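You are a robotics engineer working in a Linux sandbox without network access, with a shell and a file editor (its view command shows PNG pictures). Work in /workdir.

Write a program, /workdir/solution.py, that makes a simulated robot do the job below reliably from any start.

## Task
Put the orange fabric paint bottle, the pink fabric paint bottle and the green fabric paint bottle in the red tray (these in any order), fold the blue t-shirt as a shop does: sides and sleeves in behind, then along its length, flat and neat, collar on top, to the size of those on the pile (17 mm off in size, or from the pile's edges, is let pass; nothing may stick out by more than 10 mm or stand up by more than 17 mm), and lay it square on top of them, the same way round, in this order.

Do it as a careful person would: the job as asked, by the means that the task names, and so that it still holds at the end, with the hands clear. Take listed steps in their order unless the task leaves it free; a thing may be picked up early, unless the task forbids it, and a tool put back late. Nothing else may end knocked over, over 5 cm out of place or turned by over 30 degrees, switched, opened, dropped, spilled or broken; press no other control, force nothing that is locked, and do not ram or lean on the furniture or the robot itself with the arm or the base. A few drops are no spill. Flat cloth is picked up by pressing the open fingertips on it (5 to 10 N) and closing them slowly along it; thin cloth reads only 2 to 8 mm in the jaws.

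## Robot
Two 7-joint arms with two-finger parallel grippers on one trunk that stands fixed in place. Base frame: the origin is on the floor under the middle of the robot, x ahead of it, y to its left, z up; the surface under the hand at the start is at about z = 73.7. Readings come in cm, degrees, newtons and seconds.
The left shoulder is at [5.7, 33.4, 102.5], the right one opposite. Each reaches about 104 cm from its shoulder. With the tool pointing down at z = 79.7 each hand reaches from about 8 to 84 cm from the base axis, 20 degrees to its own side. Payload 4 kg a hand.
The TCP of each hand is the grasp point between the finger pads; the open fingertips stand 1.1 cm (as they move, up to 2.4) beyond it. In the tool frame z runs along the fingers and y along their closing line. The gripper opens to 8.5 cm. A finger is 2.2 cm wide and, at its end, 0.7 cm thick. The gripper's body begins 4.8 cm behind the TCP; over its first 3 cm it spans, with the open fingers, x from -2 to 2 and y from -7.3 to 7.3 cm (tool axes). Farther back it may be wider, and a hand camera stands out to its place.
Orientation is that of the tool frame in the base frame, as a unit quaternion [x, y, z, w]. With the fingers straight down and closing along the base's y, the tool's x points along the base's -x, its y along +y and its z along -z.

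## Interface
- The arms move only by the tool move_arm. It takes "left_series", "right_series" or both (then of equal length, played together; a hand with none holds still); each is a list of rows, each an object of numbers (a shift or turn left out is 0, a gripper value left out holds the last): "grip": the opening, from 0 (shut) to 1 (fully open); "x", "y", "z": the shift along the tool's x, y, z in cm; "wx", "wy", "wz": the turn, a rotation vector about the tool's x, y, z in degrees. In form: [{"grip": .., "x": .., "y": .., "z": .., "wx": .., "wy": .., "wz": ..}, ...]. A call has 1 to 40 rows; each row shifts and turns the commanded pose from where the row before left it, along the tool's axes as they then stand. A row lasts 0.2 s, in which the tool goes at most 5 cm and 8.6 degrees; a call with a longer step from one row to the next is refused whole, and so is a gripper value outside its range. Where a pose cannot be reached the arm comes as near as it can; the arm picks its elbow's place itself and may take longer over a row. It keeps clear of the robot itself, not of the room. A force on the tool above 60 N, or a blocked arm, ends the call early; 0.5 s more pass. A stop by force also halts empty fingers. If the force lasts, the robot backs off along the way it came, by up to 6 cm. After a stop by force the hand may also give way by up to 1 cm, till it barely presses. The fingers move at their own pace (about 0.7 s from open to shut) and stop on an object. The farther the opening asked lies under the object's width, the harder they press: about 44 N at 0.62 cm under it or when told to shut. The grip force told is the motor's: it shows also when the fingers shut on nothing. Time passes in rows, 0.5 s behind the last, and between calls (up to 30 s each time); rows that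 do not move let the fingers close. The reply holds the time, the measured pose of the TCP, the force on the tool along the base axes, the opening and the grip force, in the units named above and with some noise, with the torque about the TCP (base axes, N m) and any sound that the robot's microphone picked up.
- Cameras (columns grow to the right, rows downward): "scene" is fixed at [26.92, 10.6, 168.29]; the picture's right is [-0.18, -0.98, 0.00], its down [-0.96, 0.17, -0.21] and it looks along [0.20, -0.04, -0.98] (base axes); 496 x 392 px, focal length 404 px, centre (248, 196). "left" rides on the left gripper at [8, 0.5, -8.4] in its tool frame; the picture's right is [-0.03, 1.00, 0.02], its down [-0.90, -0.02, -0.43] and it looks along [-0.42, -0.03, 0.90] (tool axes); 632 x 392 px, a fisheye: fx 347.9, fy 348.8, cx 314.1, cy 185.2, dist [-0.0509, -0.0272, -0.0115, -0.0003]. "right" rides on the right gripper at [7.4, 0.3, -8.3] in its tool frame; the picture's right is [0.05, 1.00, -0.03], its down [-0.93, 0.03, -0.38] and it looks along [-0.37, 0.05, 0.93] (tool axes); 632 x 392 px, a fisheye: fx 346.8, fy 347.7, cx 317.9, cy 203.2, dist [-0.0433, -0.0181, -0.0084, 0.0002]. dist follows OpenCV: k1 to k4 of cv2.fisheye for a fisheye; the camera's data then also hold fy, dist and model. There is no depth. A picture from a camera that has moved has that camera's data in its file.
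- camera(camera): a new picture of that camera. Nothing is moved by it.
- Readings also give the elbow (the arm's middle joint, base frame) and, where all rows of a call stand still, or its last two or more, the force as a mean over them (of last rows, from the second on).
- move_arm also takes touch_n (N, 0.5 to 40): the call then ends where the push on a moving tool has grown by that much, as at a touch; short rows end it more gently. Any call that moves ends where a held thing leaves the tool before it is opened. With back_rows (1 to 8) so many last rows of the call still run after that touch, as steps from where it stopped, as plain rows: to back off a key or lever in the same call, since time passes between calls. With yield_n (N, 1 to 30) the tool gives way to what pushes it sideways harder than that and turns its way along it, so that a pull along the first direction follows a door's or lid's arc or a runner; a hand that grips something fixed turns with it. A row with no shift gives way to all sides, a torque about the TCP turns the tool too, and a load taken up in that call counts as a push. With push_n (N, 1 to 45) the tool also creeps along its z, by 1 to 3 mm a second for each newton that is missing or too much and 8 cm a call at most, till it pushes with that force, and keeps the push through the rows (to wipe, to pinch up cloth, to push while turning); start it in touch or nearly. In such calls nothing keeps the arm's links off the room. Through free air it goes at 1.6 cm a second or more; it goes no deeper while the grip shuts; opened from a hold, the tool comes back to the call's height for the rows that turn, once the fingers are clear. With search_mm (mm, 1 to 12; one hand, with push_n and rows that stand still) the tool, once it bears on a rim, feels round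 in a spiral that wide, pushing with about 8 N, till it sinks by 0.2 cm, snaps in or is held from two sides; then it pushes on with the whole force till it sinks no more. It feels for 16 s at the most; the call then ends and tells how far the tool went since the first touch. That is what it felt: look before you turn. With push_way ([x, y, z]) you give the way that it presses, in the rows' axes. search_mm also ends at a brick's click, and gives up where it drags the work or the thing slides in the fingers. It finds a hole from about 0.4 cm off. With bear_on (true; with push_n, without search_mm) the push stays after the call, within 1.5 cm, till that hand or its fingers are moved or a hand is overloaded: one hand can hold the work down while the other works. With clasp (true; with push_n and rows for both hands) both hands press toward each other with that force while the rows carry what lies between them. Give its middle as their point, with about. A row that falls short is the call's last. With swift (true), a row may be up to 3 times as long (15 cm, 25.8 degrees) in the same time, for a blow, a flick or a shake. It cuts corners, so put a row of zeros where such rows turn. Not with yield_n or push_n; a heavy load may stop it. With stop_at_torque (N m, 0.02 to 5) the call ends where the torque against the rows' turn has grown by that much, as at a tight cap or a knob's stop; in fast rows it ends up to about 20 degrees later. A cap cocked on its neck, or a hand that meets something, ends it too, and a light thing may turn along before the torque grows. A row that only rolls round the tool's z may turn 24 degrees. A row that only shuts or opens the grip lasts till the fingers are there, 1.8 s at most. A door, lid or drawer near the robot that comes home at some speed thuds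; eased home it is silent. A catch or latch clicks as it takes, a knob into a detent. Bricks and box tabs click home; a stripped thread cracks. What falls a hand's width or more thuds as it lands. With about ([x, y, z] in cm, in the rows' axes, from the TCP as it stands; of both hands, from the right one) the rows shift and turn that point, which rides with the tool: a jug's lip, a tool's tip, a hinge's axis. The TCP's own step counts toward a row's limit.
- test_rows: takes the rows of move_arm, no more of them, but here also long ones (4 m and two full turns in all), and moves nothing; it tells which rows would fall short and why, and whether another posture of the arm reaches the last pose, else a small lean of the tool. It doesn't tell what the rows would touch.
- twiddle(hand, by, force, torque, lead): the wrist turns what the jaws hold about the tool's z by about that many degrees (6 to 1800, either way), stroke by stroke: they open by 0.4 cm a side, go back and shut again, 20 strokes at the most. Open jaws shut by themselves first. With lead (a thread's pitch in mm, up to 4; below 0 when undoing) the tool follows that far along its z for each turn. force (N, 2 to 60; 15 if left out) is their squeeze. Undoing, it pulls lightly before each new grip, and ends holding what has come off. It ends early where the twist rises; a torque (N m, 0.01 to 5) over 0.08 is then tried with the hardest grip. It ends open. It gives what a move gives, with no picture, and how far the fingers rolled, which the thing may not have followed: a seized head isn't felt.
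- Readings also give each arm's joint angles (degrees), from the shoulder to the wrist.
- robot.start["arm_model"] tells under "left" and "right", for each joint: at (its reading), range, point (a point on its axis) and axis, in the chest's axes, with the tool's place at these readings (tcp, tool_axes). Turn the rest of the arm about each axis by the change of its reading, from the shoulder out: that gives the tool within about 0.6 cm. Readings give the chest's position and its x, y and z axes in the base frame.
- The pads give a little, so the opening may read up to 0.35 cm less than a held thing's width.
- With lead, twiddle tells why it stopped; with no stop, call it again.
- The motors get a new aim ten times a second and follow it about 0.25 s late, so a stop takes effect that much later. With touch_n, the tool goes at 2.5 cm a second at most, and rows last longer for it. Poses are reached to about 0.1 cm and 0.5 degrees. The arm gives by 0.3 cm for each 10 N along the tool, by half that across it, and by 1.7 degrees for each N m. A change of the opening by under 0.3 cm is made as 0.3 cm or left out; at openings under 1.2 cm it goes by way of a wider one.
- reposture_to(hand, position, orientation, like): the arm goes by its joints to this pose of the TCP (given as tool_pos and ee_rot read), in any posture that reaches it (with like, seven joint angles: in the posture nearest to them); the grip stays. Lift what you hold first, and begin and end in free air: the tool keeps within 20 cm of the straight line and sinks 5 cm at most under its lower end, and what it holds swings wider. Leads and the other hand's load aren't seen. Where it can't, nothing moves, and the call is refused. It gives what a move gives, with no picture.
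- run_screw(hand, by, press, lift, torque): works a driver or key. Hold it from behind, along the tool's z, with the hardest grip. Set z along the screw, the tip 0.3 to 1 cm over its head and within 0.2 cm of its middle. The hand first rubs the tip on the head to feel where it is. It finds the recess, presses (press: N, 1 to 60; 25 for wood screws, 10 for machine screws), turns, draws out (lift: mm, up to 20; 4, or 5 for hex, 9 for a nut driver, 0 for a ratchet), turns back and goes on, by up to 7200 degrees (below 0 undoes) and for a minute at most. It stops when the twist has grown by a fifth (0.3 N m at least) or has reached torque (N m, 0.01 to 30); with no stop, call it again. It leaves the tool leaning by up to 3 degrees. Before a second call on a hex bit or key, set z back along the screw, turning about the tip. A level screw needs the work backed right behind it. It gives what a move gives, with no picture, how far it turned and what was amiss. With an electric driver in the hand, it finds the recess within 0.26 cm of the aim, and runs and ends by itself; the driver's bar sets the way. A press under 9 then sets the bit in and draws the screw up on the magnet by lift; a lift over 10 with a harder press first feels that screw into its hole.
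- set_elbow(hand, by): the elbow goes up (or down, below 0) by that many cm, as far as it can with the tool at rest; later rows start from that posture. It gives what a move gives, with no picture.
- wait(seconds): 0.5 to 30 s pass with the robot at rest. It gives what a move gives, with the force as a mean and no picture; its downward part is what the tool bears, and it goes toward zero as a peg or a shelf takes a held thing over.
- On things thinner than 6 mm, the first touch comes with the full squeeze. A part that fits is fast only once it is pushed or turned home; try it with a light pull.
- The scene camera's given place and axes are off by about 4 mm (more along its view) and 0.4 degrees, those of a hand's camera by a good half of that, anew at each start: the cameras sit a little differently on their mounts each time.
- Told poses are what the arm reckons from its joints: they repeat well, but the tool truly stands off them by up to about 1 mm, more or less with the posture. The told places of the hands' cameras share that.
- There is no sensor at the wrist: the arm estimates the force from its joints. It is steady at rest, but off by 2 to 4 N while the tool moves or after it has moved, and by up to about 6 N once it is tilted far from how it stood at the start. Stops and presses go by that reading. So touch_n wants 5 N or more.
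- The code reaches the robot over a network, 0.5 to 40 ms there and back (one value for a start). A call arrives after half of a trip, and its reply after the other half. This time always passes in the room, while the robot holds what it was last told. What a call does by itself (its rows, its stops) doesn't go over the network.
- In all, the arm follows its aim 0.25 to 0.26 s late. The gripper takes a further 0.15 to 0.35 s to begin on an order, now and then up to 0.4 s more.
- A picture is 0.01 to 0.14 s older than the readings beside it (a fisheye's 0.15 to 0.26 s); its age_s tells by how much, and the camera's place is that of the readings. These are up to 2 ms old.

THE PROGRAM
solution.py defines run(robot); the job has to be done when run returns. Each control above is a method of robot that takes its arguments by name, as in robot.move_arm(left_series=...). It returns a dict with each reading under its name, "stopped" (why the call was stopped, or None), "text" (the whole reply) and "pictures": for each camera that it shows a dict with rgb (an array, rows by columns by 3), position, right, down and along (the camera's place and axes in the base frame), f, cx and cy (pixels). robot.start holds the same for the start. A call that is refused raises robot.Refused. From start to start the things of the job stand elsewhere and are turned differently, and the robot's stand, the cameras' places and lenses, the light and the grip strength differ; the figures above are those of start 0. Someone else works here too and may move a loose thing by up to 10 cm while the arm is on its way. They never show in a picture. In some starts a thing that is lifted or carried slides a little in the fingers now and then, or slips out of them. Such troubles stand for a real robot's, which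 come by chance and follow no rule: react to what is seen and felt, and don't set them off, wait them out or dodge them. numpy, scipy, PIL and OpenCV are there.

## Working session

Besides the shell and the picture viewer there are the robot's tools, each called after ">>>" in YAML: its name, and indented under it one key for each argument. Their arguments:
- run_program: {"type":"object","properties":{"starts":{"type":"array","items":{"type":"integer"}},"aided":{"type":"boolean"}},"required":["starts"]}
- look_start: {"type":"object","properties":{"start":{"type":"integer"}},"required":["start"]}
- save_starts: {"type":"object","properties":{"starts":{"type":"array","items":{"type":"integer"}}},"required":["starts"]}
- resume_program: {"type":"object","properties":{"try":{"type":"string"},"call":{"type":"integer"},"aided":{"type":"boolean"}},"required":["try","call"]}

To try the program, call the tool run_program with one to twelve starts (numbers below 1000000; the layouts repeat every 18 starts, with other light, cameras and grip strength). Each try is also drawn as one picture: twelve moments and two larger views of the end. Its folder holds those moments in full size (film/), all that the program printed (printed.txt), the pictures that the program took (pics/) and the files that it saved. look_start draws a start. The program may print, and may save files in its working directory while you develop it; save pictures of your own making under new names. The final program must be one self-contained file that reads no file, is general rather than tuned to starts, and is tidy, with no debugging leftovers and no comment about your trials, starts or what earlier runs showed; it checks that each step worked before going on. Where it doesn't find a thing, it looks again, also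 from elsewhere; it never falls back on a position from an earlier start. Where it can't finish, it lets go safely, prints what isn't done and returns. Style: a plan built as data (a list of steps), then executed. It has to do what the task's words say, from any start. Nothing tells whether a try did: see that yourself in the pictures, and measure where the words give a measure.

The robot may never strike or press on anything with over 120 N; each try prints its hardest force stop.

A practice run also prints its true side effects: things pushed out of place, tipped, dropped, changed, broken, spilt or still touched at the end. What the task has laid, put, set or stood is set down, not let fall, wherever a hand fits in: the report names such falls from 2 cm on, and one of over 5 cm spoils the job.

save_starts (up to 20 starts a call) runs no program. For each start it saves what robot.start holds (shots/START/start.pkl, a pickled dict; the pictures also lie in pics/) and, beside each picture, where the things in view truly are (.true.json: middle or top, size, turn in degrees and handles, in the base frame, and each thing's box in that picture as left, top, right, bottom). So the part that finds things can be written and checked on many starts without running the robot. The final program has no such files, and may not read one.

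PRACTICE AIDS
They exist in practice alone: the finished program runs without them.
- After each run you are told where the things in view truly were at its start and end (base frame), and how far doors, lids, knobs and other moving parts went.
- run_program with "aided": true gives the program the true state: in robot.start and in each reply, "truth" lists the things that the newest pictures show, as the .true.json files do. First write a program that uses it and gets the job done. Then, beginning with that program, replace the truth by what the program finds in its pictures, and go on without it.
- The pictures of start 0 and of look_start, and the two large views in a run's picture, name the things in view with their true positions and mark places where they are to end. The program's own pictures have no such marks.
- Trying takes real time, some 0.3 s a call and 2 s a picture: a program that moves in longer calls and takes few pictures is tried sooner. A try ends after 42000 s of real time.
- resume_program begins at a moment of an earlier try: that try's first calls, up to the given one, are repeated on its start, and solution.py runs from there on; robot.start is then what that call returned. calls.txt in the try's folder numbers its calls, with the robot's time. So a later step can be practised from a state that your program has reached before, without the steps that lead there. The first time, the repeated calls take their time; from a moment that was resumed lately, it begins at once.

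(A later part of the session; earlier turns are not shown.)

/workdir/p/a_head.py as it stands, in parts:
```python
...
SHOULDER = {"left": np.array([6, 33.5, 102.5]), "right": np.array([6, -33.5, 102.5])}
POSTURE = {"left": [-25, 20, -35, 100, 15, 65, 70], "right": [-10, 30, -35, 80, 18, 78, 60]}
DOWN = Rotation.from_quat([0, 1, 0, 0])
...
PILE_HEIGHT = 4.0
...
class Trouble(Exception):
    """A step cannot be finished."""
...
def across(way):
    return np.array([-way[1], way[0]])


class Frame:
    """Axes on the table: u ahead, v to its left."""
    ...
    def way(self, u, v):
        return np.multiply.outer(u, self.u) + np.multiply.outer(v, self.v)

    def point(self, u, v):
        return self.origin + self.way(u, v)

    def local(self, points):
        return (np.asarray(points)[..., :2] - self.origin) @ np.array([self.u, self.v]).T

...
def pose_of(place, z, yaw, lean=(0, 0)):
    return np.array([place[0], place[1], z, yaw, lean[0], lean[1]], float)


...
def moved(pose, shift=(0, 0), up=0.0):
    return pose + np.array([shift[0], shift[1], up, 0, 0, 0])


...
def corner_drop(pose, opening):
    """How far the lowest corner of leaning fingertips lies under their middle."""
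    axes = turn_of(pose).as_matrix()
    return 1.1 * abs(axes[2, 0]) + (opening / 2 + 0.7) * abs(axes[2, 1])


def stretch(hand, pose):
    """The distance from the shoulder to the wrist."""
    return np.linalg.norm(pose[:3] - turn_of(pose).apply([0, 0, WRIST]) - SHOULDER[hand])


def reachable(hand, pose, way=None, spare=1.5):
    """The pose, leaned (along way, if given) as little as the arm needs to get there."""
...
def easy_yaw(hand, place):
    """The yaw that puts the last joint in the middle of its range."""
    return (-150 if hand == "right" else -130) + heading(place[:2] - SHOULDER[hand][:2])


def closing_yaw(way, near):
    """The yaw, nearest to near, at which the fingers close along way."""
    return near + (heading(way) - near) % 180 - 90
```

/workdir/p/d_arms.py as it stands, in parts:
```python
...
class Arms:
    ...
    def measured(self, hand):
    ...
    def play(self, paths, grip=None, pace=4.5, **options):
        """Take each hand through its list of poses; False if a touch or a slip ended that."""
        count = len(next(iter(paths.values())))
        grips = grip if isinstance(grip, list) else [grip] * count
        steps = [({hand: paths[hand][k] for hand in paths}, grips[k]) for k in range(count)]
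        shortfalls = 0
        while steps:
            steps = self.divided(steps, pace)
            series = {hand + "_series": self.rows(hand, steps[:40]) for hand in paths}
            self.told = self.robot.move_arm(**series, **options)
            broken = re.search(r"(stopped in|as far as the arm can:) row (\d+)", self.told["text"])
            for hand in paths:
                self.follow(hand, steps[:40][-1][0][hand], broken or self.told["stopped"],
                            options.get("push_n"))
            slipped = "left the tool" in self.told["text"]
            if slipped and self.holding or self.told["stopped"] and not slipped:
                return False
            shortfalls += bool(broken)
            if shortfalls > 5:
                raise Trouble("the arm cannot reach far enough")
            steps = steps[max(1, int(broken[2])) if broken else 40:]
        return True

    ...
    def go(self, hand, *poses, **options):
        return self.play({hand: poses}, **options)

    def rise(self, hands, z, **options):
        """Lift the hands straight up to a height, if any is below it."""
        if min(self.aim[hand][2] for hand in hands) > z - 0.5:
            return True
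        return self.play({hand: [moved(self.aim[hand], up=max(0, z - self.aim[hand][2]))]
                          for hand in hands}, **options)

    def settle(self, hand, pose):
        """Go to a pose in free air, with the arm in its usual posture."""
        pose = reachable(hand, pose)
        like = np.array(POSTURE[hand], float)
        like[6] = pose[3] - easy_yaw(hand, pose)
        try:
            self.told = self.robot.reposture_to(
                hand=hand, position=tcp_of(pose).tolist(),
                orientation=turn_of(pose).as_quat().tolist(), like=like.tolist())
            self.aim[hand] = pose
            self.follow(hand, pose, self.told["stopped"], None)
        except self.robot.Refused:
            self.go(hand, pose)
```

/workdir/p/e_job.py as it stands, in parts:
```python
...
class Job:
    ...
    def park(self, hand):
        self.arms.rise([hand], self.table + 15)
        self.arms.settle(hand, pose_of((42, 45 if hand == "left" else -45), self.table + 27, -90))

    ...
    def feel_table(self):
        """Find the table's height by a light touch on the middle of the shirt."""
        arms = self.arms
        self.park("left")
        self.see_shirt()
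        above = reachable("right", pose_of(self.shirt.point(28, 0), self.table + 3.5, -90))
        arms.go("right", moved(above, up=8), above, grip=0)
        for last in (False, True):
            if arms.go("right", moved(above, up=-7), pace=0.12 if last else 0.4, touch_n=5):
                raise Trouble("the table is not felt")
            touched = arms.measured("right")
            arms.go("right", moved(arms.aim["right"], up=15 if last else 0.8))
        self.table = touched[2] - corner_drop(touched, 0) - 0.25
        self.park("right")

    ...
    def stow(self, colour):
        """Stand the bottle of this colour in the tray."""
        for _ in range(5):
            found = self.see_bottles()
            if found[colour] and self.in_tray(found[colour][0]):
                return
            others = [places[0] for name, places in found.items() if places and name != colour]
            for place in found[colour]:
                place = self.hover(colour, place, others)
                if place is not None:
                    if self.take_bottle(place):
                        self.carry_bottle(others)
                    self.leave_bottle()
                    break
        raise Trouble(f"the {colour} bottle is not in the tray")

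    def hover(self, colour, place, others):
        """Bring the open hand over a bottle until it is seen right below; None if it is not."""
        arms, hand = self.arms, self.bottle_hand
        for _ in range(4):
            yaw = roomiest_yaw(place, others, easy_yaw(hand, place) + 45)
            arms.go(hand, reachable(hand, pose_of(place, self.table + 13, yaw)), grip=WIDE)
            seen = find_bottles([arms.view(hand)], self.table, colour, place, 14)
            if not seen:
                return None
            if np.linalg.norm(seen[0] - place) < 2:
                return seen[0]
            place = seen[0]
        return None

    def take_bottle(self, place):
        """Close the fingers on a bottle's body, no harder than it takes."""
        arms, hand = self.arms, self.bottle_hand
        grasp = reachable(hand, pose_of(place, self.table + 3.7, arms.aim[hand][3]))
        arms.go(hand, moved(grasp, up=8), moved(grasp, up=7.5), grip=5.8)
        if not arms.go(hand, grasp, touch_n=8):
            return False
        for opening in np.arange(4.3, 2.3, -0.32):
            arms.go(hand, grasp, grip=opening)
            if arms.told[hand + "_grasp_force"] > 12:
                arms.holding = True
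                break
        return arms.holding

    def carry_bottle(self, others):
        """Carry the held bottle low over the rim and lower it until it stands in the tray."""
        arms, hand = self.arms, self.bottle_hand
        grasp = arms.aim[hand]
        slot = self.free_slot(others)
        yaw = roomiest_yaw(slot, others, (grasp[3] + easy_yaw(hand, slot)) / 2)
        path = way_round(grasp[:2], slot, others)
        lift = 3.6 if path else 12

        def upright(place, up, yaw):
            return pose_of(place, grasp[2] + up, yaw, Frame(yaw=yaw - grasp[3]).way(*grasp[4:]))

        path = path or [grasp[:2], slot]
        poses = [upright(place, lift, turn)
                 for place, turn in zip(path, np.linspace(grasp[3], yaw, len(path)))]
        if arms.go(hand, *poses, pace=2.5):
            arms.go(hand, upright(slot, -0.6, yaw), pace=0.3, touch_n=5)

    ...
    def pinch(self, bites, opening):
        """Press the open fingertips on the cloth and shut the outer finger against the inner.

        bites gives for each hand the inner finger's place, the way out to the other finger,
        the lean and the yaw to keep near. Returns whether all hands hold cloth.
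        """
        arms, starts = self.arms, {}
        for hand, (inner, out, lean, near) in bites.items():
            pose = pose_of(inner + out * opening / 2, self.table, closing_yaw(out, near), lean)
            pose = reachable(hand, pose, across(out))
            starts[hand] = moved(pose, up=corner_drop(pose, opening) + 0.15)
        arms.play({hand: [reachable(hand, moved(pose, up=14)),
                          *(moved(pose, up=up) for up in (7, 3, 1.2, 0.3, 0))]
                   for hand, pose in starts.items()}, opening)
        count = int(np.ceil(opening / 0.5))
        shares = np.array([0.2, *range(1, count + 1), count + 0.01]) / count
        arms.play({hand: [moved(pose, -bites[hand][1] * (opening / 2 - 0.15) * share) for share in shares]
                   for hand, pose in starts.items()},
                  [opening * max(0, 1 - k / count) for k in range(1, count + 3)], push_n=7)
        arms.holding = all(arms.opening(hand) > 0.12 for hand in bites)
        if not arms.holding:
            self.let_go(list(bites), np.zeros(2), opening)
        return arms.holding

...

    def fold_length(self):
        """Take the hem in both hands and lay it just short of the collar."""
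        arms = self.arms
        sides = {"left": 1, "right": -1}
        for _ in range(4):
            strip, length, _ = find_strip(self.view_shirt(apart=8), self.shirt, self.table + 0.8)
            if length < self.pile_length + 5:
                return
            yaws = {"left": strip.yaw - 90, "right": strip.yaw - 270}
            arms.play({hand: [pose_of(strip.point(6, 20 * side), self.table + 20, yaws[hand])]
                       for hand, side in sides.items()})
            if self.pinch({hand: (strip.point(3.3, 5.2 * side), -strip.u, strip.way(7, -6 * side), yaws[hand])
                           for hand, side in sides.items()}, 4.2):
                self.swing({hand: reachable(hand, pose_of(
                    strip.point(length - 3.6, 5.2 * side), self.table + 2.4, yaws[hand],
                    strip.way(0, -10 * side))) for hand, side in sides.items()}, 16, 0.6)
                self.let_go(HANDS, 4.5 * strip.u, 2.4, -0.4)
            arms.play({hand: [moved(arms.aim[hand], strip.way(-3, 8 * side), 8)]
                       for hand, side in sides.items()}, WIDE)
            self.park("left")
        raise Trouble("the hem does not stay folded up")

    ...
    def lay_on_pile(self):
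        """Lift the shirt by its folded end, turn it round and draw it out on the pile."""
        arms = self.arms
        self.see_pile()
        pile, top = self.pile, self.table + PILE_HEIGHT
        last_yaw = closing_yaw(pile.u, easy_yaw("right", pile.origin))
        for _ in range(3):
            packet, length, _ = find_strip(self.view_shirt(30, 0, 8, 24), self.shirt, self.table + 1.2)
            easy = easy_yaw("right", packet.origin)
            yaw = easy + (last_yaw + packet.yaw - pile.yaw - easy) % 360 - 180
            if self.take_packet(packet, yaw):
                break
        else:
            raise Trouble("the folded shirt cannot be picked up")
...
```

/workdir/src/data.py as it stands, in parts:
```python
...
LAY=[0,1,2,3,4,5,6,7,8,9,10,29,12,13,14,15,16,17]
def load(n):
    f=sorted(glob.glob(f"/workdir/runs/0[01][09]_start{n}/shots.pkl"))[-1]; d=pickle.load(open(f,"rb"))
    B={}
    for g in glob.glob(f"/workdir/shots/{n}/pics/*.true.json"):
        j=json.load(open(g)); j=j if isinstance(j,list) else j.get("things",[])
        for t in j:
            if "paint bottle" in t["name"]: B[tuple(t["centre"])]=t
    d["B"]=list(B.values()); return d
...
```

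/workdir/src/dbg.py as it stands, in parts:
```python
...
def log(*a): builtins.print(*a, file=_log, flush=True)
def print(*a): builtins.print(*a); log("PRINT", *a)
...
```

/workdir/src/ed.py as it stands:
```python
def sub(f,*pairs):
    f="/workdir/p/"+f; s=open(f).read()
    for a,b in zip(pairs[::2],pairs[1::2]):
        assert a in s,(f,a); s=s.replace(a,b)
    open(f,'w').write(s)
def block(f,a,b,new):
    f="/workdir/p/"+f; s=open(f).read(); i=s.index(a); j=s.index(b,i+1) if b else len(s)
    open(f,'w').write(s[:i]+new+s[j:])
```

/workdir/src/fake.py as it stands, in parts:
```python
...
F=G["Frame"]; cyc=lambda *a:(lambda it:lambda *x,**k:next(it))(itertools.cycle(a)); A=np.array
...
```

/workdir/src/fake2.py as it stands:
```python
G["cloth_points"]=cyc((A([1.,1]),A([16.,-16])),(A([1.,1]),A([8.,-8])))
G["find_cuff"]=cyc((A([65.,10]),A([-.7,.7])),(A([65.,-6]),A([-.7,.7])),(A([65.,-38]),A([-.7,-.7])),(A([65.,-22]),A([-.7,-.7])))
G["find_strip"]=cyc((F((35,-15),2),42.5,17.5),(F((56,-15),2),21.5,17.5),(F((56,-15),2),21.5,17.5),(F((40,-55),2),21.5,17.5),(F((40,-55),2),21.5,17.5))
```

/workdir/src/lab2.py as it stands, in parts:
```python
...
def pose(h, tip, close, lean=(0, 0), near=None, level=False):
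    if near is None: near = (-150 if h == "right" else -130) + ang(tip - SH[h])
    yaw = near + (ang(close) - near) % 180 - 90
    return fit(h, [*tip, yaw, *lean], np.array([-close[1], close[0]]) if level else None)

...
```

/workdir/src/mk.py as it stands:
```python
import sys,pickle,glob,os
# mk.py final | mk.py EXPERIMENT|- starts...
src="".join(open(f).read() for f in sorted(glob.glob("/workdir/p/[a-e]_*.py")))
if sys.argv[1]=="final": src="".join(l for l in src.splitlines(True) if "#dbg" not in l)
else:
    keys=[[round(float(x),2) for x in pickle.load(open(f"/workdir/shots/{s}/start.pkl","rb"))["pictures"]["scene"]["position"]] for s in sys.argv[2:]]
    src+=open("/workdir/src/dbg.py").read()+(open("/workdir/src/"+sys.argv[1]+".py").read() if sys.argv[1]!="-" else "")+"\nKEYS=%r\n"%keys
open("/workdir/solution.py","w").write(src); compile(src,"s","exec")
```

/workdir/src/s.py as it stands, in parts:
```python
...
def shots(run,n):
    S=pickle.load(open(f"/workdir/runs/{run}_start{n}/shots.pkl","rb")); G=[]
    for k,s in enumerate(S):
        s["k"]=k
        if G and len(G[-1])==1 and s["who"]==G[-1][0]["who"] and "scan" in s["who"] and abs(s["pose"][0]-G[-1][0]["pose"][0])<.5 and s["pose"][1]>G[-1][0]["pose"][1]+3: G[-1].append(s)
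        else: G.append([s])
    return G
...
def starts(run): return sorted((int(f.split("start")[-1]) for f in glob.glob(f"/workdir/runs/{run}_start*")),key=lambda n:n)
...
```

View /workdir/runs/018_start1016/film.png

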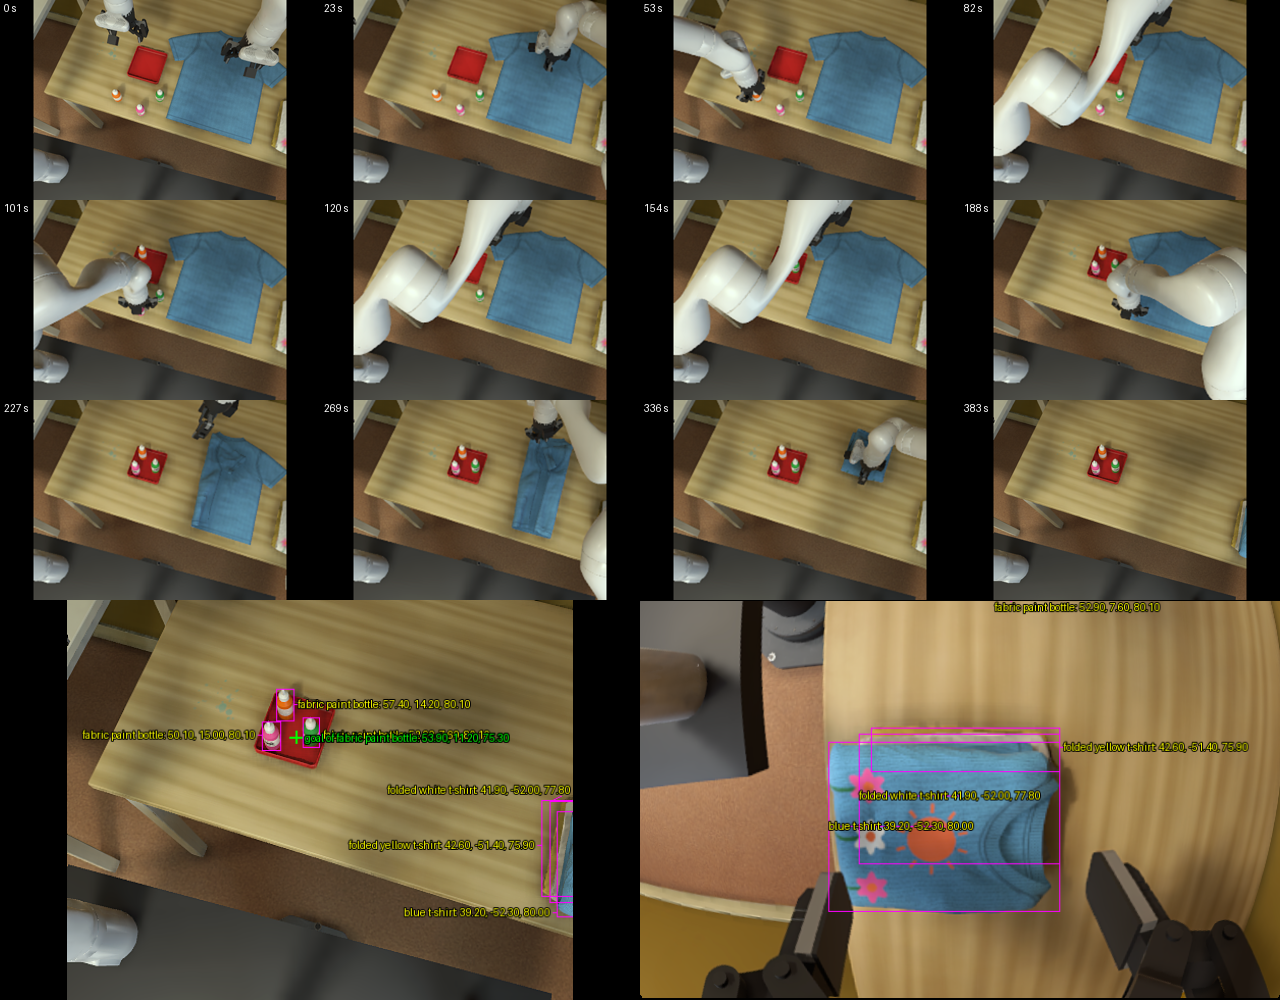

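```bash
cd /workdir
cd src; cat > /tmp/e.py <<'E'
from ed import *
sub("a_head.py",'POSTURE = {"left": [-25, 20, -35, 100, 15, 65, 70], "right": [-10, 30, -35, 80, 18, 78, 60]}',
 'POSTURE = {"left": [40, 30, 40, 80, -15, 78], "right": [-10, 30, -35, 80, 18, 78]}',
 '(-150 if hand == "right" else -130)','(-150 if hand == "right" else -165)')
sub("d_arms.py",'''        like = np.array(POSTURE[hand], float)
        like[6] = pose[3] - easy_yaw(hand, pose)
''','''        roll = float(pose[3] - easy_yaw(hand, pose)) * (1 if hand == "right" else -1)
''','like=like.tolist())','like=POSTURE[hand] + [roll])',
'''            if slipped and self.holding or self.told["stopped"] and not slipped:
                return False
''','''            if slipped and self.holding:
                return False
            if self.told["stopped"] and not slipped:
                if "touch_n" in options:
                    return False
                raise Trouble(self.told["stopped"])
''')
block("e_job.py",'        above = reachable("right", pose_of(self.shirt.point(28, 0)','        self.park("right")','''        above = reachable("right", pose_of(self.shirt.point(28, 0), self.table + 3.5, -90))
        arms.go("right", moved(above, up=8), above, grip=0)
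        arms.go("right", moved(above, up=-7), pace=0.4, touch_n=8)
        arms.go("right", *[arms.aim["right"]] * 15, push_n=8)
        if arms.told["right_force"][2] < 3:
            raise Trouble("the table is not felt")
        touched = arms.measured("right")
        self.table = touched[2] - corner_drop(touched, 0) - 0.15
''')
sub("e_job.py",'easy_yaw(hand, place) + 45','easy_yaw(hand, place) + 60',
'if not arms.go(hand, grasp, touch_n=8):','if not arms.go(hand, grasp, touch_n=10):',
'upright(slot, -0.6, yaw), pace=0.3, touch_n=5','upright(slot, 0.1, yaw), pace=0.3, touch_n=10',
'''            if self.pinch({hand: (strip.point(3.3, 5.2 * side), -strip.u, strip.way(7, -6 * side), yaws[hand])
''','''            leans = {"right": reachable("right", pose_of(strip.point(1.2, -5.2), self.table, 0, strip.way(7, 6)),
                                        strip.v, 0.5)[4:]}
            leans["left"] = strip.way(7, min(-6, leans["right"] @ strip.v - 5))
            if self.pinch({hand: (strip.point(3.3, 5.2 * side), -strip.u, leans[hand], yaws[hand])
''','pose = reachable(hand, pose, across(out))','pose = reachable(hand, pose, across(out), 0.5)',
'[reachable(hand, moved(pose, up=14)),','[reachable(hand, moved(pose, up=14), spare=0.5),',
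'pile, top = self.pile, self.table + PILE_HEIGHT\n','pile, top = Frame(self.pile.point(0.7, 0.2), self.pile.yaw), self.table + PILE_HEIGHT\n')
E
python3 /tmp/e.py 2>&1 || PYTHONPATH=. python3 /tmp/e.py
cat > r.py <<'E'
"""r.py RUN...: one result line per start, from the truth of the harness's shots"""
from s import *
def T(s,name): return next((t for t in s["truth"] or [] if name in t["name"]),None)
for run in sys.argv[1:]:
  for n in starts(run):
    S=[s for g in shots(run,n) for s in g]; L=open(f"/workdir/runs/{run}_start{n}/log.txt").read()
    c=lambda p:len(re.findall(p,L))
    o="%4d L%-2d z%.2f hov%d br%d pin%d/%d/%d pk%d !%d"%(n,n%18,S[-1]["z"],c(r"SHOT.*hover"),c(r"brush r")//2,c(r"fold_side/pinch r.*push"),c(r"sleeve/pinch r.*push"),c(r"length/pinch r.*push"),c(r"take_packet r.*push"),c(r"!!")-c(r"!!.*as was asked"))
    f=lambda F,p:"%.1f,%.1f"%tuple(F.local(p))
    k=[s for s in S if "fold_length" in s["who"] and T(s,"blue")]
    if k:
        t=T(k[-1],"blue"); F=Frame(t["neck"][:2],k[-1]["shirt"][1]); h=F.local(t["own_corners"][:2]); o+=" | hem %.1f,%.1f top %.1f"%(*h.mean(0),t["top_z"]-k[-1]["z"])
    k=[s for s in S if "pat" in s["who"] and T(s,"blue")]
    if k:
        s=k[-1]; t=T(s,"blue"); F=Frame(*s["pile"]); w=T(s,"white") or [T(x,"white") for x in S if T(x,"white")][-1]
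        o+=" | neck %s hem %s mid %s wh %s top %.1f"%(f(F,t["neck"]),f(F,np.mean(t["own_corners"][:2],0)),f(F,t["centre"]),f(F,w["centre"]),t["top_z"]-w["top_z"])
    print(o,*[l[6:70] for l in L.splitlines() if l.startswith(("PRINT","CRASH"))][-2:])
E
python3 r.py 018; python3 -c "
from data import *
for n in LAY:
    t=load(n)['T']['blue t-shirt']; print(n%18, np.round(t['neck'][:2]), end='; ')
"; cd ..; python3 src/mk.py - && python3 src/fake.py | tail -3
```

```text
Traceback (most recent call last):
  File "/tmp/e.py", line 1, in <module>
    from ed import *
ModuleNotFoundError: No module named 'ed'
1009 L1  z73.31 hov3 br0 pin2/2/4 pk0 !29 | hem -41.5,-0.4 top 2.8 Stopped: the hem does not stay folded up. Not done: fold the shi
1014 L6  z73.07 hov3 br1 pin2/2/1 pk1 !0 | hem 0.1,0.2 top 3.9 | neck 20.5,1.3 hem 18.9,-0.2 mid 8.8,0.6 wh 10.6,-0.4 top 3.0 laid [-0.9  0.9] 0 21.6 18.0
1016 L8  z75.04 hov3 br0 pin2/2/1 pk1 !0 | hem 0.5,-0.3 top 4.0 | neck 19.6,-1.1 hem 18.7,0.0 mid 8.1,-0.3 wh 10.7,0.2 top 3.3 laid [-1.4 -0.7] 0 21.1 17.6
1018 L10 z74.40 hov3 br0 pin4/0/0 pk0 !0 Stopped: the hem's corner does not stay folded in. Not done: fol
0 [84. -7.]; 1 [ 69. -20.]; 2 [ 69. -25.]; 3 [ 84. -12.]; 4 [ 81. -26.]; 5 [ 76. -30.]; 6 [ 85. -14.]; 7 [ 67. -22.]; 8 [ 77. -20.]; 9 [ 70. -16.]; 10 [ 78. -19.]; 11 [ 76. -10.]; 12 [ 68. -14.]; 13 [ 85. -18.]; 14 [ 80. -19.]; 15 [84. -8.]; 16 [ 72. -12.]; 17 [ 67. -16.]; Stopped: the table is not felt. Not done: find the table's height; put the orange bottle in the tray; put the pink bottle in the tray; put the green bottle in the tray; take the left hand clear; measure the pile; spread the shirt flat; fold in the left side and sleeve; fold in the right side and sleeve; fold the shirt along its length; lay the shirt on the pile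; pat the shirt flat
ok 14.2
```

```bash
cd /workdir/src; grep -n "force" fake.py | head; cat > /tmp/e.py <<'E'
from ed import *
sub("e_job.py",'''    def fold_length(self):''','''    def draw_away(self, strip, length, by):
        """Slide the shirt away from the robot, with two fingertips by its collar."""
        arms, place = self.arms, strip.point(length - 2.2, 0)
        start = pose_of(place, self.table + 0.6, closing_yaw(strip.v, easy_yaw("right", place)))
        arms.go("right", *(moved(start, up=up) for up in (12, 4, 1, 0)), grip=7)
        arms.go("right", start, start, moved(start, by * strip.u), pace=1, push_n=6)
        arms.rise(["right"], self.table + 15)

    def fold_length(self):''',
'''        for _ in range(4):
            strip, length, _ = find_strip''','''        for _ in range(5):
            strip, length, _ = find_strip''',
'''            yaws = {"left": strip.yaw - 90''','''            nearest = pose_of(strip.point(1.2, -5.2), self.table, 0, strip.way(7, -10))
            cramped = next(by for by in range(60) if stretch("right", moved(nearest, by * strip.u)) > 26.5)
            if cramped:
                self.draw_away(strip, length, cramped + 1.5)
                continue
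            yaws = {"left": strip.yaw - 90''')
E
PYTHONPATH=. python3 /tmp/e.py; cat fake.py | head -42
```

```text
19:                if "grip" in w: s.s[h+"_opening"]=max(w["grip"]*8.5,0.9); s.s[h+"_grasp_force"]=20*(w["grip"]<.4)
"""offline smoke test: kinematic robot, pictures rendered from a flat drawing of the table"""
import sys,os; sys.path.insert(0,"/workdir/src")
import numpy as np, pickle, cv2
from scipy.spatial.transform import Rotation as R
class Fake:
    class Refused(Exception): pass
    def __init__(s,n):
        s.start=pickle.load(open(f"/workdir/shots/{n}/start.pkl","rb")); s.s=dict(s.start); s.s["text"]=""
    def move_arm(s,**kw):
        s.s["stopped"]=None
        for h in ("left","right"):
            rows=kw.get(h+"_series")
            if not rows: continue
            assert len(rows)<=40
            p=np.array(s.s[h+"_tool_pos"],float); r=R.from_quat(s.s[h+"_ee_rot"])
            for w in rows:
                d=np.array([w[k] for k in "xyz"]); t=np.array([w["w"+k] for k in "xyz"]); assert np.linalg.norm(d)<5 and np.linalg.norm(t)<8.6
                p=p+r.apply(d); r=r*R.from_rotvec(t,degrees=True)
                if "grip" in w: s.s[h+"_opening"]=max(w["grip"]*8.5,0.9); s.s[h+"_grasp_force"]=20*(w["grip"]<.4)
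                if "touch_n" in kw and p[2]<76.5: s.s["stopped"]="touch"; break
            s.s[h+"_tool_pos"]=p.tolist(); s.s[h+"_ee_rot"]=r.as_quat().tolist()
        s.s["time"]+=.5+.2*len(kw.get("left_series") or kw["right_series"])
        return dict(s.s)
    def reposture_to(s,hand,position,orientation,like): s.s[hand+"_tool_pos"]=position; s.s[hand+"_ee_rot"]=orientation; return dict(s.s)
    def wait(s,seconds): return dict(s.s)
    def camera(s,camera): return dict(pictures=s.s["pictures"])
os.makedirs("/tmp/f",exist_ok=True); os.chdir("/tmp/f")
G={"__name__":"sol"}; exec(compile(open("/workdir/solution.py").read(),"/workdir/solution.py","exec"),G)
import itertools
F=G["Frame"]; cyc=lambda *a:(lambda it:lambda *x,**k:next(it))(itertools.cycle(a)); A=np.array
G["find_shirt"]=cyc((F((35,-15),2),1.0)); G["find_tray"]=cyc((F((52,13),1),A([14.,12]))); G["find_print"]=cyc(F((50,-55),5)); G["find_pile"]=cyc((F((40,-55),5),20.6,17.8))
G["find_flap"]=cyc((A([35.,-31]),A([-.6,-.8]),10.),None)
B={"orange":A([40.,22]),"pink":A([38.,10]),"green":A([46.,4])}; cur=[0]
def fb(v,t,c,*a):
    if a: cur[0]=c
    return [B[c]]
G["find_bottles"]=fb
lb=G["Job"].leave_bottle
def leave(self): B[cur[0]]=self.arms.aim["left"][:2].copy(); lb(self)
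G["Job"].leave_bottle=leave
exec(open("/workdir/src/fake2.py").read())
G["run"](Fake(1000)); print("ok",G["JOB"][-1].arms.told["time"] if "JOB" in G else "")
```

```bash
cd /workdir; sed -i 's/s.s\[h+"_tool_pos"\]=p.tolist();/s.s[h+"_force"]=[0,0,kw.get("push_n",0)]; s.s[h+"_tool_pos"]=p.tolist();/' src/fake.py; python3 src/mk.py - && python3 src/fake.py | tail -3
```

```text
laid [0. 0.] -3 21.5 17.5
ok 211.99999999999994
```

>>> run_program:
  starts: [1008,1009,1010,1012,1013,1015,1017,1018,1021,1023,1024,1025]
  aided: true

```text
start 1008: the program ran to its end; ended at 385 s after 206 calls; force stops 0; side effects: none; picture: runs/019_start1008/film.png
truly, at the start (base frame, cm): fabric paint bottle middle [41.4, 22.7, 78.2], turned -169.0 degrees; red tray top [56.2, 20.8, 74.1], turned -84.0 degrees; fabric paint bottle middle [39.6, 10.8, 78.2], turned -84.0 degrees; fabric paint bottle middle [45.0, 16.5, 78.2], turned -98.0 degrees; blue t-shirt middle [63.0, -8.2, 74.0], its own corners (two of the hem, then the upper outer ends) [[42.3, -28.0, 73.9], [38.8, 5.0, 73.9], [72.4, 17.1, 73.9], [66.5, -17.3, 76.2]], the middle of its top edge [83.5, -7.0, 73.9], 97% lying open; bottle tray middle [56.2, 20.8, 74.8], turned -84.0 degrees
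truly, at the end (base frame, cm): fabric paint bottle middle [59.4, 23.8, 78.7], turned 147.0 degrees; red tray top [56.2, 20.8, 74.1], turned -84.0 degrees; fabric paint bottle middle [51.3, 23.4, 78.6], turned -104.0 degrees; fabric paint bottle middle [55.7, 17.4, 78.7], turned -56.0 degrees; blue t-shirt middle [86.9, -52.1, 77.3], its own corners (two of the hem, then the upper outer ends) [[86.2, -49.5, 73.8], [87.9, -54.0, 73.8], [85.0, -53.3, 75.7], [92.0, -55.6, 77.1]], the middle of its top edge [88.2, -48.8, 73.9], 13% lying open; folded white t-shirt middle [70.8, -51.5, 76.6]; folded yellow t-shirt middle [71.3, -50.8, 74.6]; canvas middle [101.3, -76.4, 74.5], turned -75.0 degrees; bottle tray middle [56.2, 20.8, 74.8], turned -84.0 degrees
Stopped: the arm cannot reach far enough. Not done: lay the shirt on the pile; pat the shirt flat

start 1009: the program ran to its end; ended at 162 s after 107 calls; force stops 0; side effects: none; picture: runs/019_start1009/film.png
truly, at the start (base frame, cm): fabric paint bottle middle [27.2, 15.5, 77.9], turned -88.0 degrees; red tray top [46.5, 12.1, 73.7], turned -94.0 degrees; fabric paint bottle middle [33.9, 14.5, 77.9], turned -78.0 degrees; fabric paint bottle middle [34.2, 2.8, 77.9], turned -78.0 degrees; blue t-shirt middle [48.7, -18.7, 73.6], its own corners (two of the hem, then the upper outer ends) [[25.0, -32.8, 74.7], [26.5, -0.8, 73.5], [61.7, 5.9, 73.6], [58.6, -44.5, 73.6]], the middle of its top edge [68.9, -19.9, 73.5], 100% lying open; bottle tray middle [46.5, 12.1, 74.5], turned -94.0 degrees; ribbon reel middle [80.3, 40.9, 74.4], turned -62.0 degrees
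truly, at the end (base frame, cm): fabric paint bottle middle [29.5, 21.1, 75.1], turned -23.0 degrees; red tray top [46.5, 12.1, 73.7], turned -94.0 degrees; fabric paint bottle middle [33.9, 14.5, 77.9], turned -78.0 degrees; fabric paint bottle middle [34.2, 2.8, 77.9], turned -78.0 degrees; blue t-shirt middle [48.7, -18.7, 73.5], its own corners (two of the hem, then the upper outer ends) [[25.0, -33.3, 74.4], [26.5, -0.8, 73.5], [61.7, 5.9, 73.5], [58.6, -44.5, 73.5]], the middle of its top edge [68.9, -19.9, 73.5], 100% lying open; folded white t-shirt middle [40.3, -56.7, 76.3]; bottle tray middle [46.5, 12.1, 74.5], turned -94.0 degrees; folded yellow t-shirt middle [40.9, -56.1, 74.3]
Stopped: the orange bottle is not in the tray. Not done: put the orange bottle in the tray; put the pink bottle in the tray; put the green bottle in the tray; take the left hand clear; measure the pile; spread the shirt flat; fold in the left side and sleeve; fold in the right side and sleeve; fold the shirt along its length; lay the shirt on the pile; pat the shirt flat

start 1010: the program ran to its end; ended at 416 s after 215 calls; force stops 0; side effects: none; picture: runs/019_start1010/film.png
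truly, at the start (base frame, cm): fabric paint bottle middle [32.5, 13.3, 80.2], turned -84.0 degrees; red tray top [48.7, 8.0, 75.4], turned -97.0 degrees; fabric paint bottle middle [33.6, 8.5, 80.2], turned -105.0 degrees; fabric paint bottle middle [41.4, -1.3, 80.2], turned -93.0 degrees; blue t-shirt middle [49.2, -22.8, 75.2], its own corners (two of the hem, then the upper outer ends) [[24.7, -36.8, 75.1], [28.2, -3.7, 75.2], [63.8, 0.8, 75.2], [57.6, -48.7, 75.6]], the middle of its top edge [68.9, -25.4, 75.1], 100% lying open; bottle tray middle [48.7, 8.0, 76.0], turned -97.0 degrees
truly, at the end (base frame, cm): fabric paint bottle middle [51.4, 10.6, 80.6], turned -138.0 degrees; red tray top [48.7, 8.0, 75.4], turned -97.0 degrees; fabric paint bottle middle [44.9, 11.6, 80.6], turned -132.0 degrees; fabric paint bottle middle [47.4, 5.0, 80.6], turned -43.0 degrees; blue t-shirt middle [48.7, -65.8, 80.1], its own corners (two of the hem, then the upper outer ends) [[53.0, -75.4, 80.4], [48.6, -75.0, 80.7], [54.6, -68.5, 80.4], [43.4, -70.0, 80.1]], the middle of its top edge [50.8, -77.3, 79.5], 28% lying open
laid [-0.5  0. ] 2 21.8 18.6

start 1012: the program ran to its end; ended at 364 s after 197 calls; force stops 0; side effects: none; picture: runs/019_start1012/film.png
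truly, at the start (base frame, cm): fabric paint bottle middle [44.1, 15.2, 77.7], turned -112.0 degrees; red tray top [60.2, 7.0, 73.5], turned -96.0 degrees; fabric paint bottle middle [52.4, -3.3, 77.7], turned -102.0 degrees; fabric paint bottle middle [42.6, -2.0, 77.7], turned -106.0 degrees; blue t-shirt middle [61.2, -23.8, 73.3], its own corners (two of the hem, then the upper outer ends) [[36.4, -38.0, 73.3], [39.8, -4.9, 73.4], [75.2, 0.1, 73.4], [70.0, -50.1, 73.4]], the middle of its top edge [81.3, -25.9, 73.3], 100% lying open; bottle tray middle [60.2, 7.0, 74.2], turned -96.0 degrees
truly, at the end (base frame, cm): fabric paint bottle middle [63.4, 9.1, 78.1], turned -141.0 degrees; red tray top [60.2, 6.9, 73.5], turned -96.0 degrees; fabric paint bottle middle [55.9, 10.1, 78.1], turned -125.0 degrees; fabric paint bottle middle [58.9, 3.6, 78.1], turned -52.0 degrees; blue t-shirt middle [59.4, -61.0, 78.3], its own corners (two of the hem, then the upper outer ends) [[69.9, -59.9, 78.4], [69.3, -63.0, 77.9], [62.5, -56.2, 78.6], [61.9, -66.7, 77.9]], the middle of its top edge [71.0, -60.8, 79.7], 25% lying open; folded white t-shirt middle [60.5, -62.1, 75.9]; folded yellow t-shirt middle [61.2, -61.4, 74.0]
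laid [-0.1  1. ] -1 22.0 17.2

start 1013: the program ran to its end; ended at 413 s after 215 calls; force stops 0; side effects: none; picture: runs/019_start1013/film.png
truly, at the start (base frame, cm): fabric paint bottle middle [38.7, -0.4, 79.0], turned -179.0 degrees; red tray top [53.7, 1.7, 74.4], turned -93.0 degrees; fabric paint bottle middle [35.1, 7.5, 79.0], turned -30.0 degrees; fabric paint bottle middle [34.0, -8.2, 79.0], turned -91.0 degrees; blue t-shirt middle [56.2, -28.9, 74.3], its own corners (two of the hem, then the upper outer ends) [[41.0, -36.7, 76.7], [33.7, -11.2, 74.2], [68.9, -4.4, 74.3], [66.1, -54.8, 74.2]], the middle of its top edge [76.2, -30.1, 74.2], 100% lying open; bottle tray middle [53.7, 1.7, 75.1], turned -93.0 degrees; folded white t-shirt middle [39.4, -73.9, 77.0]
truly, at the end (base frame, cm): fabric paint bottle middle [57.9, 4.5, 79.4], turned 142.0 degrees; red tray top [53.7, 1.7, 74.4], turned -93.0 degrees; fabric paint bottle middle [49.7, 5.1, 79.4], turned -55.0 degrees; fabric paint bottle middle [52.7, -1.9, 79.4], turned -27.0 degrees; blue t-shirt middle [38.9, -73.0, 79.1], its own corners (two of the hem, then the upper outer ends) [[48.8, -77.2, 79.2], [45.5, -81.5, 79.0], [44.9, -70.6, 79.5], [37.1, -79.2, 79.0]], the middle of its top edge [48.6, -79.7, 78.4], 27% lying open
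laid [-0.2  0.3] 0 21.8 18.0

start 1015: the program ran to its end; ended at 403 s after 213 calls; force stops 0; side effects: none; picture: runs/019_start1015/film.png
truly, at the start (base frame, cm): fabric paint bottle middle [44.7, 20.2, 80.1], turned -104.0 degrees; red tray top [42.9, 8.5, 75.3], turned -90.0 degrees; fabric paint bottle middle [28.5, 11.6, 80.1], turned 12.0 degrees; fabric paint bottle middle [28.2, 3.8, 80.1], turned -86.0 degrees; blue t-shirt middle [46.8, -22.0, 75.1], its own corners (two of the hem, then the upper outer ends) [[23.5, -38.5, 75.1], [23.7, -5.2, 75.1], [58.4, 3.1, 75.2], [58.1, -47.3, 75.2]], the middle of its top edge [67.1, -22.2, 75.0], 100% lying open; bottle tray middle [42.9, 8.5, 76.0], turned -90.0 degrees; ribbon reel middle [75.0, 37.9, 75.9], turned -102.0 degrees; tape roll middle [82.3, 30.3, 75.6], turned -97.0 degrees
truly, at the end (base frame, cm): fabric paint bottle middle [45.9, 11.5, 80.5], turned -139.0 degrees; red tray top [42.9, 8.5, 75.3], turned -90.0 degrees; fabric paint bottle middle [38.6, 11.6, 80.5], turned -25.0 degrees; fabric paint bottle middle [41.8, 5.5, 80.5], turned -18.0 degrees; blue t-shirt middle [34.7, -62.9, 79.9], its own corners (two of the hem, then the upper outer ends) [[44.2, -55.6, 80.0], [44.6, -60.3, 80.5], [35.0, -56.6, 80.6], [38.8, -67.5, 79.7]], the middle of its top edge [45.1, -58.5, 81.8], 26% lying open; folded white t-shirt middle [36.9, -62.0, 77.7]; folded yellow t-shirt middle [37.2, -61.1, 75.8]; ribbon reel middle [75.0, 37.9, 75.9], turned -102.0 degrees
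laid [-1.4 -0.1] 0 21.8 17.9

start 1017: the program ran to its end; ended at 407 s after 213 calls; force stops 0; side effects: none; picture: runs/019_start1017/film.png
truly, at the start (base frame, cm): fabric paint bottle middle [33.4, 19.5, 79.2], turned 178.0 degrees; red tray top [46.9, 14.1, 75.1], turned -92.0 degrees; fabric paint bottle middle [28.0, 6.7, 79.2], turned -104.0 degrees; fabric paint bottle middle [38.6, 3.9, 79.2], turned -91.0 degrees; blue t-shirt middle [49.8, -16.8, 75.0], its own corners (two of the hem, then the upper outer ends) [[26.5, -32.5, 74.8], [27.4, 0.7, 74.8], [59.1, -6.2, 75.9], [61.2, -41.7, 74.9]], the middle of its top edge [69.9, -16.4, 74.8], 100% lying open; bottle tray middle [46.9, 14.1, 75.8], turned -92.0 degrees
truly, at the end (base frame, cm): fabric paint bottle middle [50.4, 17.1, 79.6], turned 151.0 degrees; red tray top [46.9, 14.1, 75.1], turned -92.0 degrees; fabric paint bottle middle [42.2, 17.5, 79.6], turned -121.0 degrees; fabric paint bottle middle [46.0, 10.4, 79.6], turned -40.0 degrees; blue t-shirt middle [35.6, -62.6, 79.6], its own corners (two of the hem, then the upper outer ends) [[46.9, -64.9, 79.8], [43.9, -70.1, 80.5], [41.0, -59.5, 80.0], [34.4, -68.3, 79.4]], the middle of its top edge [45.3, -68.2, 80.4], 27% lying open; folded white t-shirt middle [37.4, -63.7, 77.4]; folded yellow t-shirt middle [38.3, -63.5, 75.6]; bottle tray middle [46.9, 14.1, 75.8], turned -92.0 degrees
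laid [-1.3 -0.2] 0 21.4 18.1

start 1018: the program ran to its end; ended at 380 s after 200 calls; force stops 0; side effects: none; picture: runs/019_start1018/film.png
truly, at the start (base frame, cm): fabric paint bottle middle [35.9, 16.5, 78.6], turned -86.0 degrees; red tray top [52.6, 10.4, 73.8], turned -88.0 degrees; fabric paint bottle middle [35.8, 9.0, 78.6], turned -119.0 degrees; fabric paint bottle middle [51.0, 0.0, 78.6], turned -84.0 degrees; blue t-shirt middle [57.6, -20.0, 73.6], its own corners (two of the hem, then the upper outer ends) [[34.9, -37.3, 73.6], [34.0, -4.0, 73.6], [68.4, 5.6, 73.7], [69.7, -44.9, 73.7]], the middle of its top edge [77.8, -19.4, 73.5], 100% lying open; bottle tray middle [52.6, 10.4, 74.5], turned -88.0 degrees; folded white t-shirt middle [48.4, -57.5, 76.3]; folded yellow t-shirt middle [49.0, -56.9, 74.4]
truly, at the end (base frame, cm): fabric paint bottle middle [55.0, 13.2, 79.0], turned -115.0 degrees; red tray top [52.6, 10.4, 73.8], turned -88.0 degrees; fabric paint bottle middle [48.3, 13.0, 79.0], turned -142.0 degrees; fabric paint bottle middle [51.9, 7.5, 79.0], turned -31.0 degrees; blue t-shirt middle [45.7, -56.8, 78.4], its own corners (two of the hem, then the upper outer ends) [[57.1, -55.1, 78.5], [57.3, -59.0, 78.8], [47.9, -50.7, 78.7], [47.0, -63.1, 78.2]], the middle of its top edge [56.4, -57.0, 78.8], 26% lying open; folded white t-shirt middle [48.3, -57.5, 76.2]; folded yellow t-shirt middle [49.0, -56.9, 74.3]
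laid [-1.5  0.5] 0 20.8 17.6

start 1021: the program ran to its end; ended at 431 s after 244 calls; force stops 0; side effects: none; picture: runs/019_start1021/film.png
truly, at the start (base frame, cm): fabric paint bottle middle [51.4, 24.4, 78.3], turned -145.0 degrees; red tray top [59.2, 12.1, 74.2], turned -88.0 degrees; fabric paint bottle middle [40.8, 10.4, 78.3], turned -14.0 degrees; fabric paint bottle middle [56.2, 1.2, 78.3], turned -83.0 degrees; blue t-shirt middle [65.1, -17.8, 74.1], its own corners (two of the hem, then the upper outer ends) [[60.5, -21.5, 75.8], [40.6, -2.9, 74.2], [74.9, 7.3, 74.0], [76.7, -43.0, 74.0]], the middle of its top edge [84.6, -17.5, 73.9], 94% lying open; bottle tray middle [59.2, 12.1, 74.9], turned -88.0 degrees
truly, at the end (base frame, cm): fabric paint bottle middle [63.3, 14.4, 78.7], turned -177.0 degrees; red tray top [59.2, 12.1, 74.2], turned -88.0 degrees; fabric paint bottle middle [54.6, 14.6, 78.7], turned -38.0 degrees; fabric paint bottle middle [58.5, 9.1, 78.7], turned -33.0 degrees; blue t-shirt middle [57.2, -62.0, 78.8], its own corners (two of the hem, then the upper outer ends) [[68.4, -63.6, 79.2], [67.4, -67.4, 78.9], [60.9, -57.1, 79.8], [58.1, -68.6, 78.9]], the middle of its top edge [68.1, -64.1, 79.5], 26% lying open; folded white t-shirt middle [59.6, -63.1, 76.6]; folded yellow t-shirt middle [60.4, -62.6, 74.7]
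laid [-1.4  0.7] -1 21.0 18.0

start 1023: the program ran to its end; ended at 375 s after 205 calls; force stops 0; side effects: none; picture: runs/019_start1023/film.png
truly, at the start (base frame, cm): fabric paint bottle middle [42.1, 21.7, 79.4], turned -89.0 degrees; red tray top [56.6, 19.8, 75.2], turned -84.0 degrees; fabric paint bottle middle [42.6, 15.9, 79.4], turned -44.0 degrees; fabric paint bottle middle [39.0, 8.2, 79.4], turned -80.0 degrees; blue t-shirt middle [63.5, -10.3, 75.1], its own corners (two of the hem, then the upper outer ends) [[42.2, -29.0, 74.9], [38.9, 4.2, 74.9], [73.1, 6.9, 76.1], [77.6, -33.9, 75.0]], the middle of its top edge [83.5, -7.8, 74.9], 100% lying open; bottle tray middle [56.6, 19.8, 75.9], turned -84.0 degrees; ribbon reel middle [85.3, 52.2, 75.9], turned -130.0 degrees
truly, at the end (base frame, cm): fabric paint bottle middle [60.6, 22.5, 79.8], turned -130.0 degrees; red tray top [56.6, 19.8, 75.2], turned -84.0 degrees; fabric paint bottle middle [51.8, 21.9, 79.8], turned -69.0 degrees; fabric paint bottle middle [56.2, 16.2, 79.8], turned -25.0 degrees; blue t-shirt middle [69.0, -53.6, 79.9], its own corners (two of the hem, then the upper outer ends) [[73.7, -43.3, 80.1], [76.5, -49.3, 79.9], [65.5, -47.9, 80.3], [75.4, -55.3, 80.6]], the middle of its top edge [76.7, -44.9, 79.0], 25% lying open; folded white t-shirt middle [70.0, -52.9, 77.6]; folded yellow t-shirt middle [69.9, -51.9, 75.7]; bottle tray middle [56.6, 19.8, 75.9], turned -84.0 degrees
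laid [0.  0.8] -2 21.5 15.9

start 1024: the program ran to its end; ended at 388 s after 208 calls; force stops 0; side effects: none; picture: runs/019_start1024/film.png
truly, at the start (base frame, cm): fabric paint bottle middle [31.9, 20.4, 78.5], turned -178.0 degrees; red tray top [47.1, 18.2, 73.8], turned -89.0 degrees; fabric paint bottle middle [36.7, 29.7, 78.5], turned -7.0 degrees; fabric paint bottle middle [45.3, 7.6, 78.5], turned -78.0 degrees; blue t-shirt middle [52.0, -12.5, 73.6], its own corners (two of the hem, then the upper outer ends) [[29.0, -29.3, 73.5], [35.1, -9.1, 75.7], [62.7, 13.2, 73.6], [63.9, -37.2, 73.7]], the middle of its top edge [72.1, -11.8, 73.5], 100% lying open; bottle tray middle [47.1, 18.2, 74.4], turned -89.0 degrees
truly, at the end (base frame, cm): fabric paint bottle middle [50.5, 20.7, 78.9], turned 158.0 degrees; red tray top [47.1, 18.2, 73.8], turned -89.0 degrees; fabric paint bottle middle [42.9, 20.6, 78.9], turned -49.0 degrees; fabric paint bottle middle [46.1, 15.6, 78.9], turned -28.0 degrees; blue t-shirt middle [45.5, -51.1, 78.3], its own corners (two of the hem, then the upper outer ends) [[56.3, -49.6, 78.1], [55.7, -54.6, 78.1], [48.4, -45.9, 78.7], [47.8, -57.0, 78.2]], the middle of its top edge [56.7, -51.2, 78.3], 26% lying open; folded white t-shirt middle [47.1, -51.6, 76.2]; folded yellow t-shirt middle [47.8, -50.9, 74.3]; bottle tray middle [47.1, 18.2, 74.4], turned -89.0 degrees
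laid [-0.4  0.6] -2 20.8 17.8

start 1025: the program ran to its end; ended at 386 s after 208 calls; force stops 0; side effects: none; picture: runs/019_start1025/film.png
truly, at the start (base frame, cm): fabric paint bottle middle [34.4, 14.6, 77.7], turned -113.0 degrees; red tray top [47.6, 15.4, 73.5], turned -90.0 degrees; fabric paint bottle middle [47.0, 25.3, 77.7], turned -109.0 degrees; fabric paint bottle middle [33.3, 7.7, 77.7], turned -101.0 degrees; blue t-shirt middle [51.6, -15.1, 73.5], its own corners (two of the hem, then the upper outer ends) [[28.8, -31.8, 73.3], [28.7, 1.5, 73.3], [63.8, 9.5, 73.4], [63.9, -39.4, 73.8]], the middle of its top edge [66.8, -15.9, 74.9], 98% lying open; bottle tray middle [47.6, 15.4, 74.2], turned -90.0 degrees
truly, at the end (base frame, cm): fabric paint bottle middle [51.3, 19.1, 78.1], turned -177.0 degrees; red tray top [47.6, 15.4, 73.5], turned -90.0 degrees; fabric paint bottle middle [43.1, 18.7, 78.1], turned -169.0 degrees; fabric paint bottle middle [46.9, 11.9, 78.1], turned -49.0 degrees; blue t-shirt middle [45.6, -60.7, 78.1], its own corners (two of the hem, then the upper outer ends) [[56.9, -60.3, 77.9], [55.9, -63.8, 78.0], [48.8, -55.1, 78.4], [45.9, -67.9, 78.1]], the middle of its top edge [57.0, -61.7, 78.2], 25% lying open; folded white t-shirt middle [47.6, -61.5, 75.9]; folded yellow t-shirt middle [48.3, -60.9, 74.1]; bottle tray middle [47.6, 15.4, 74.2], turned -90.0 degrees
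laid [-0.8  0.5] -1 20.8 17.5
```

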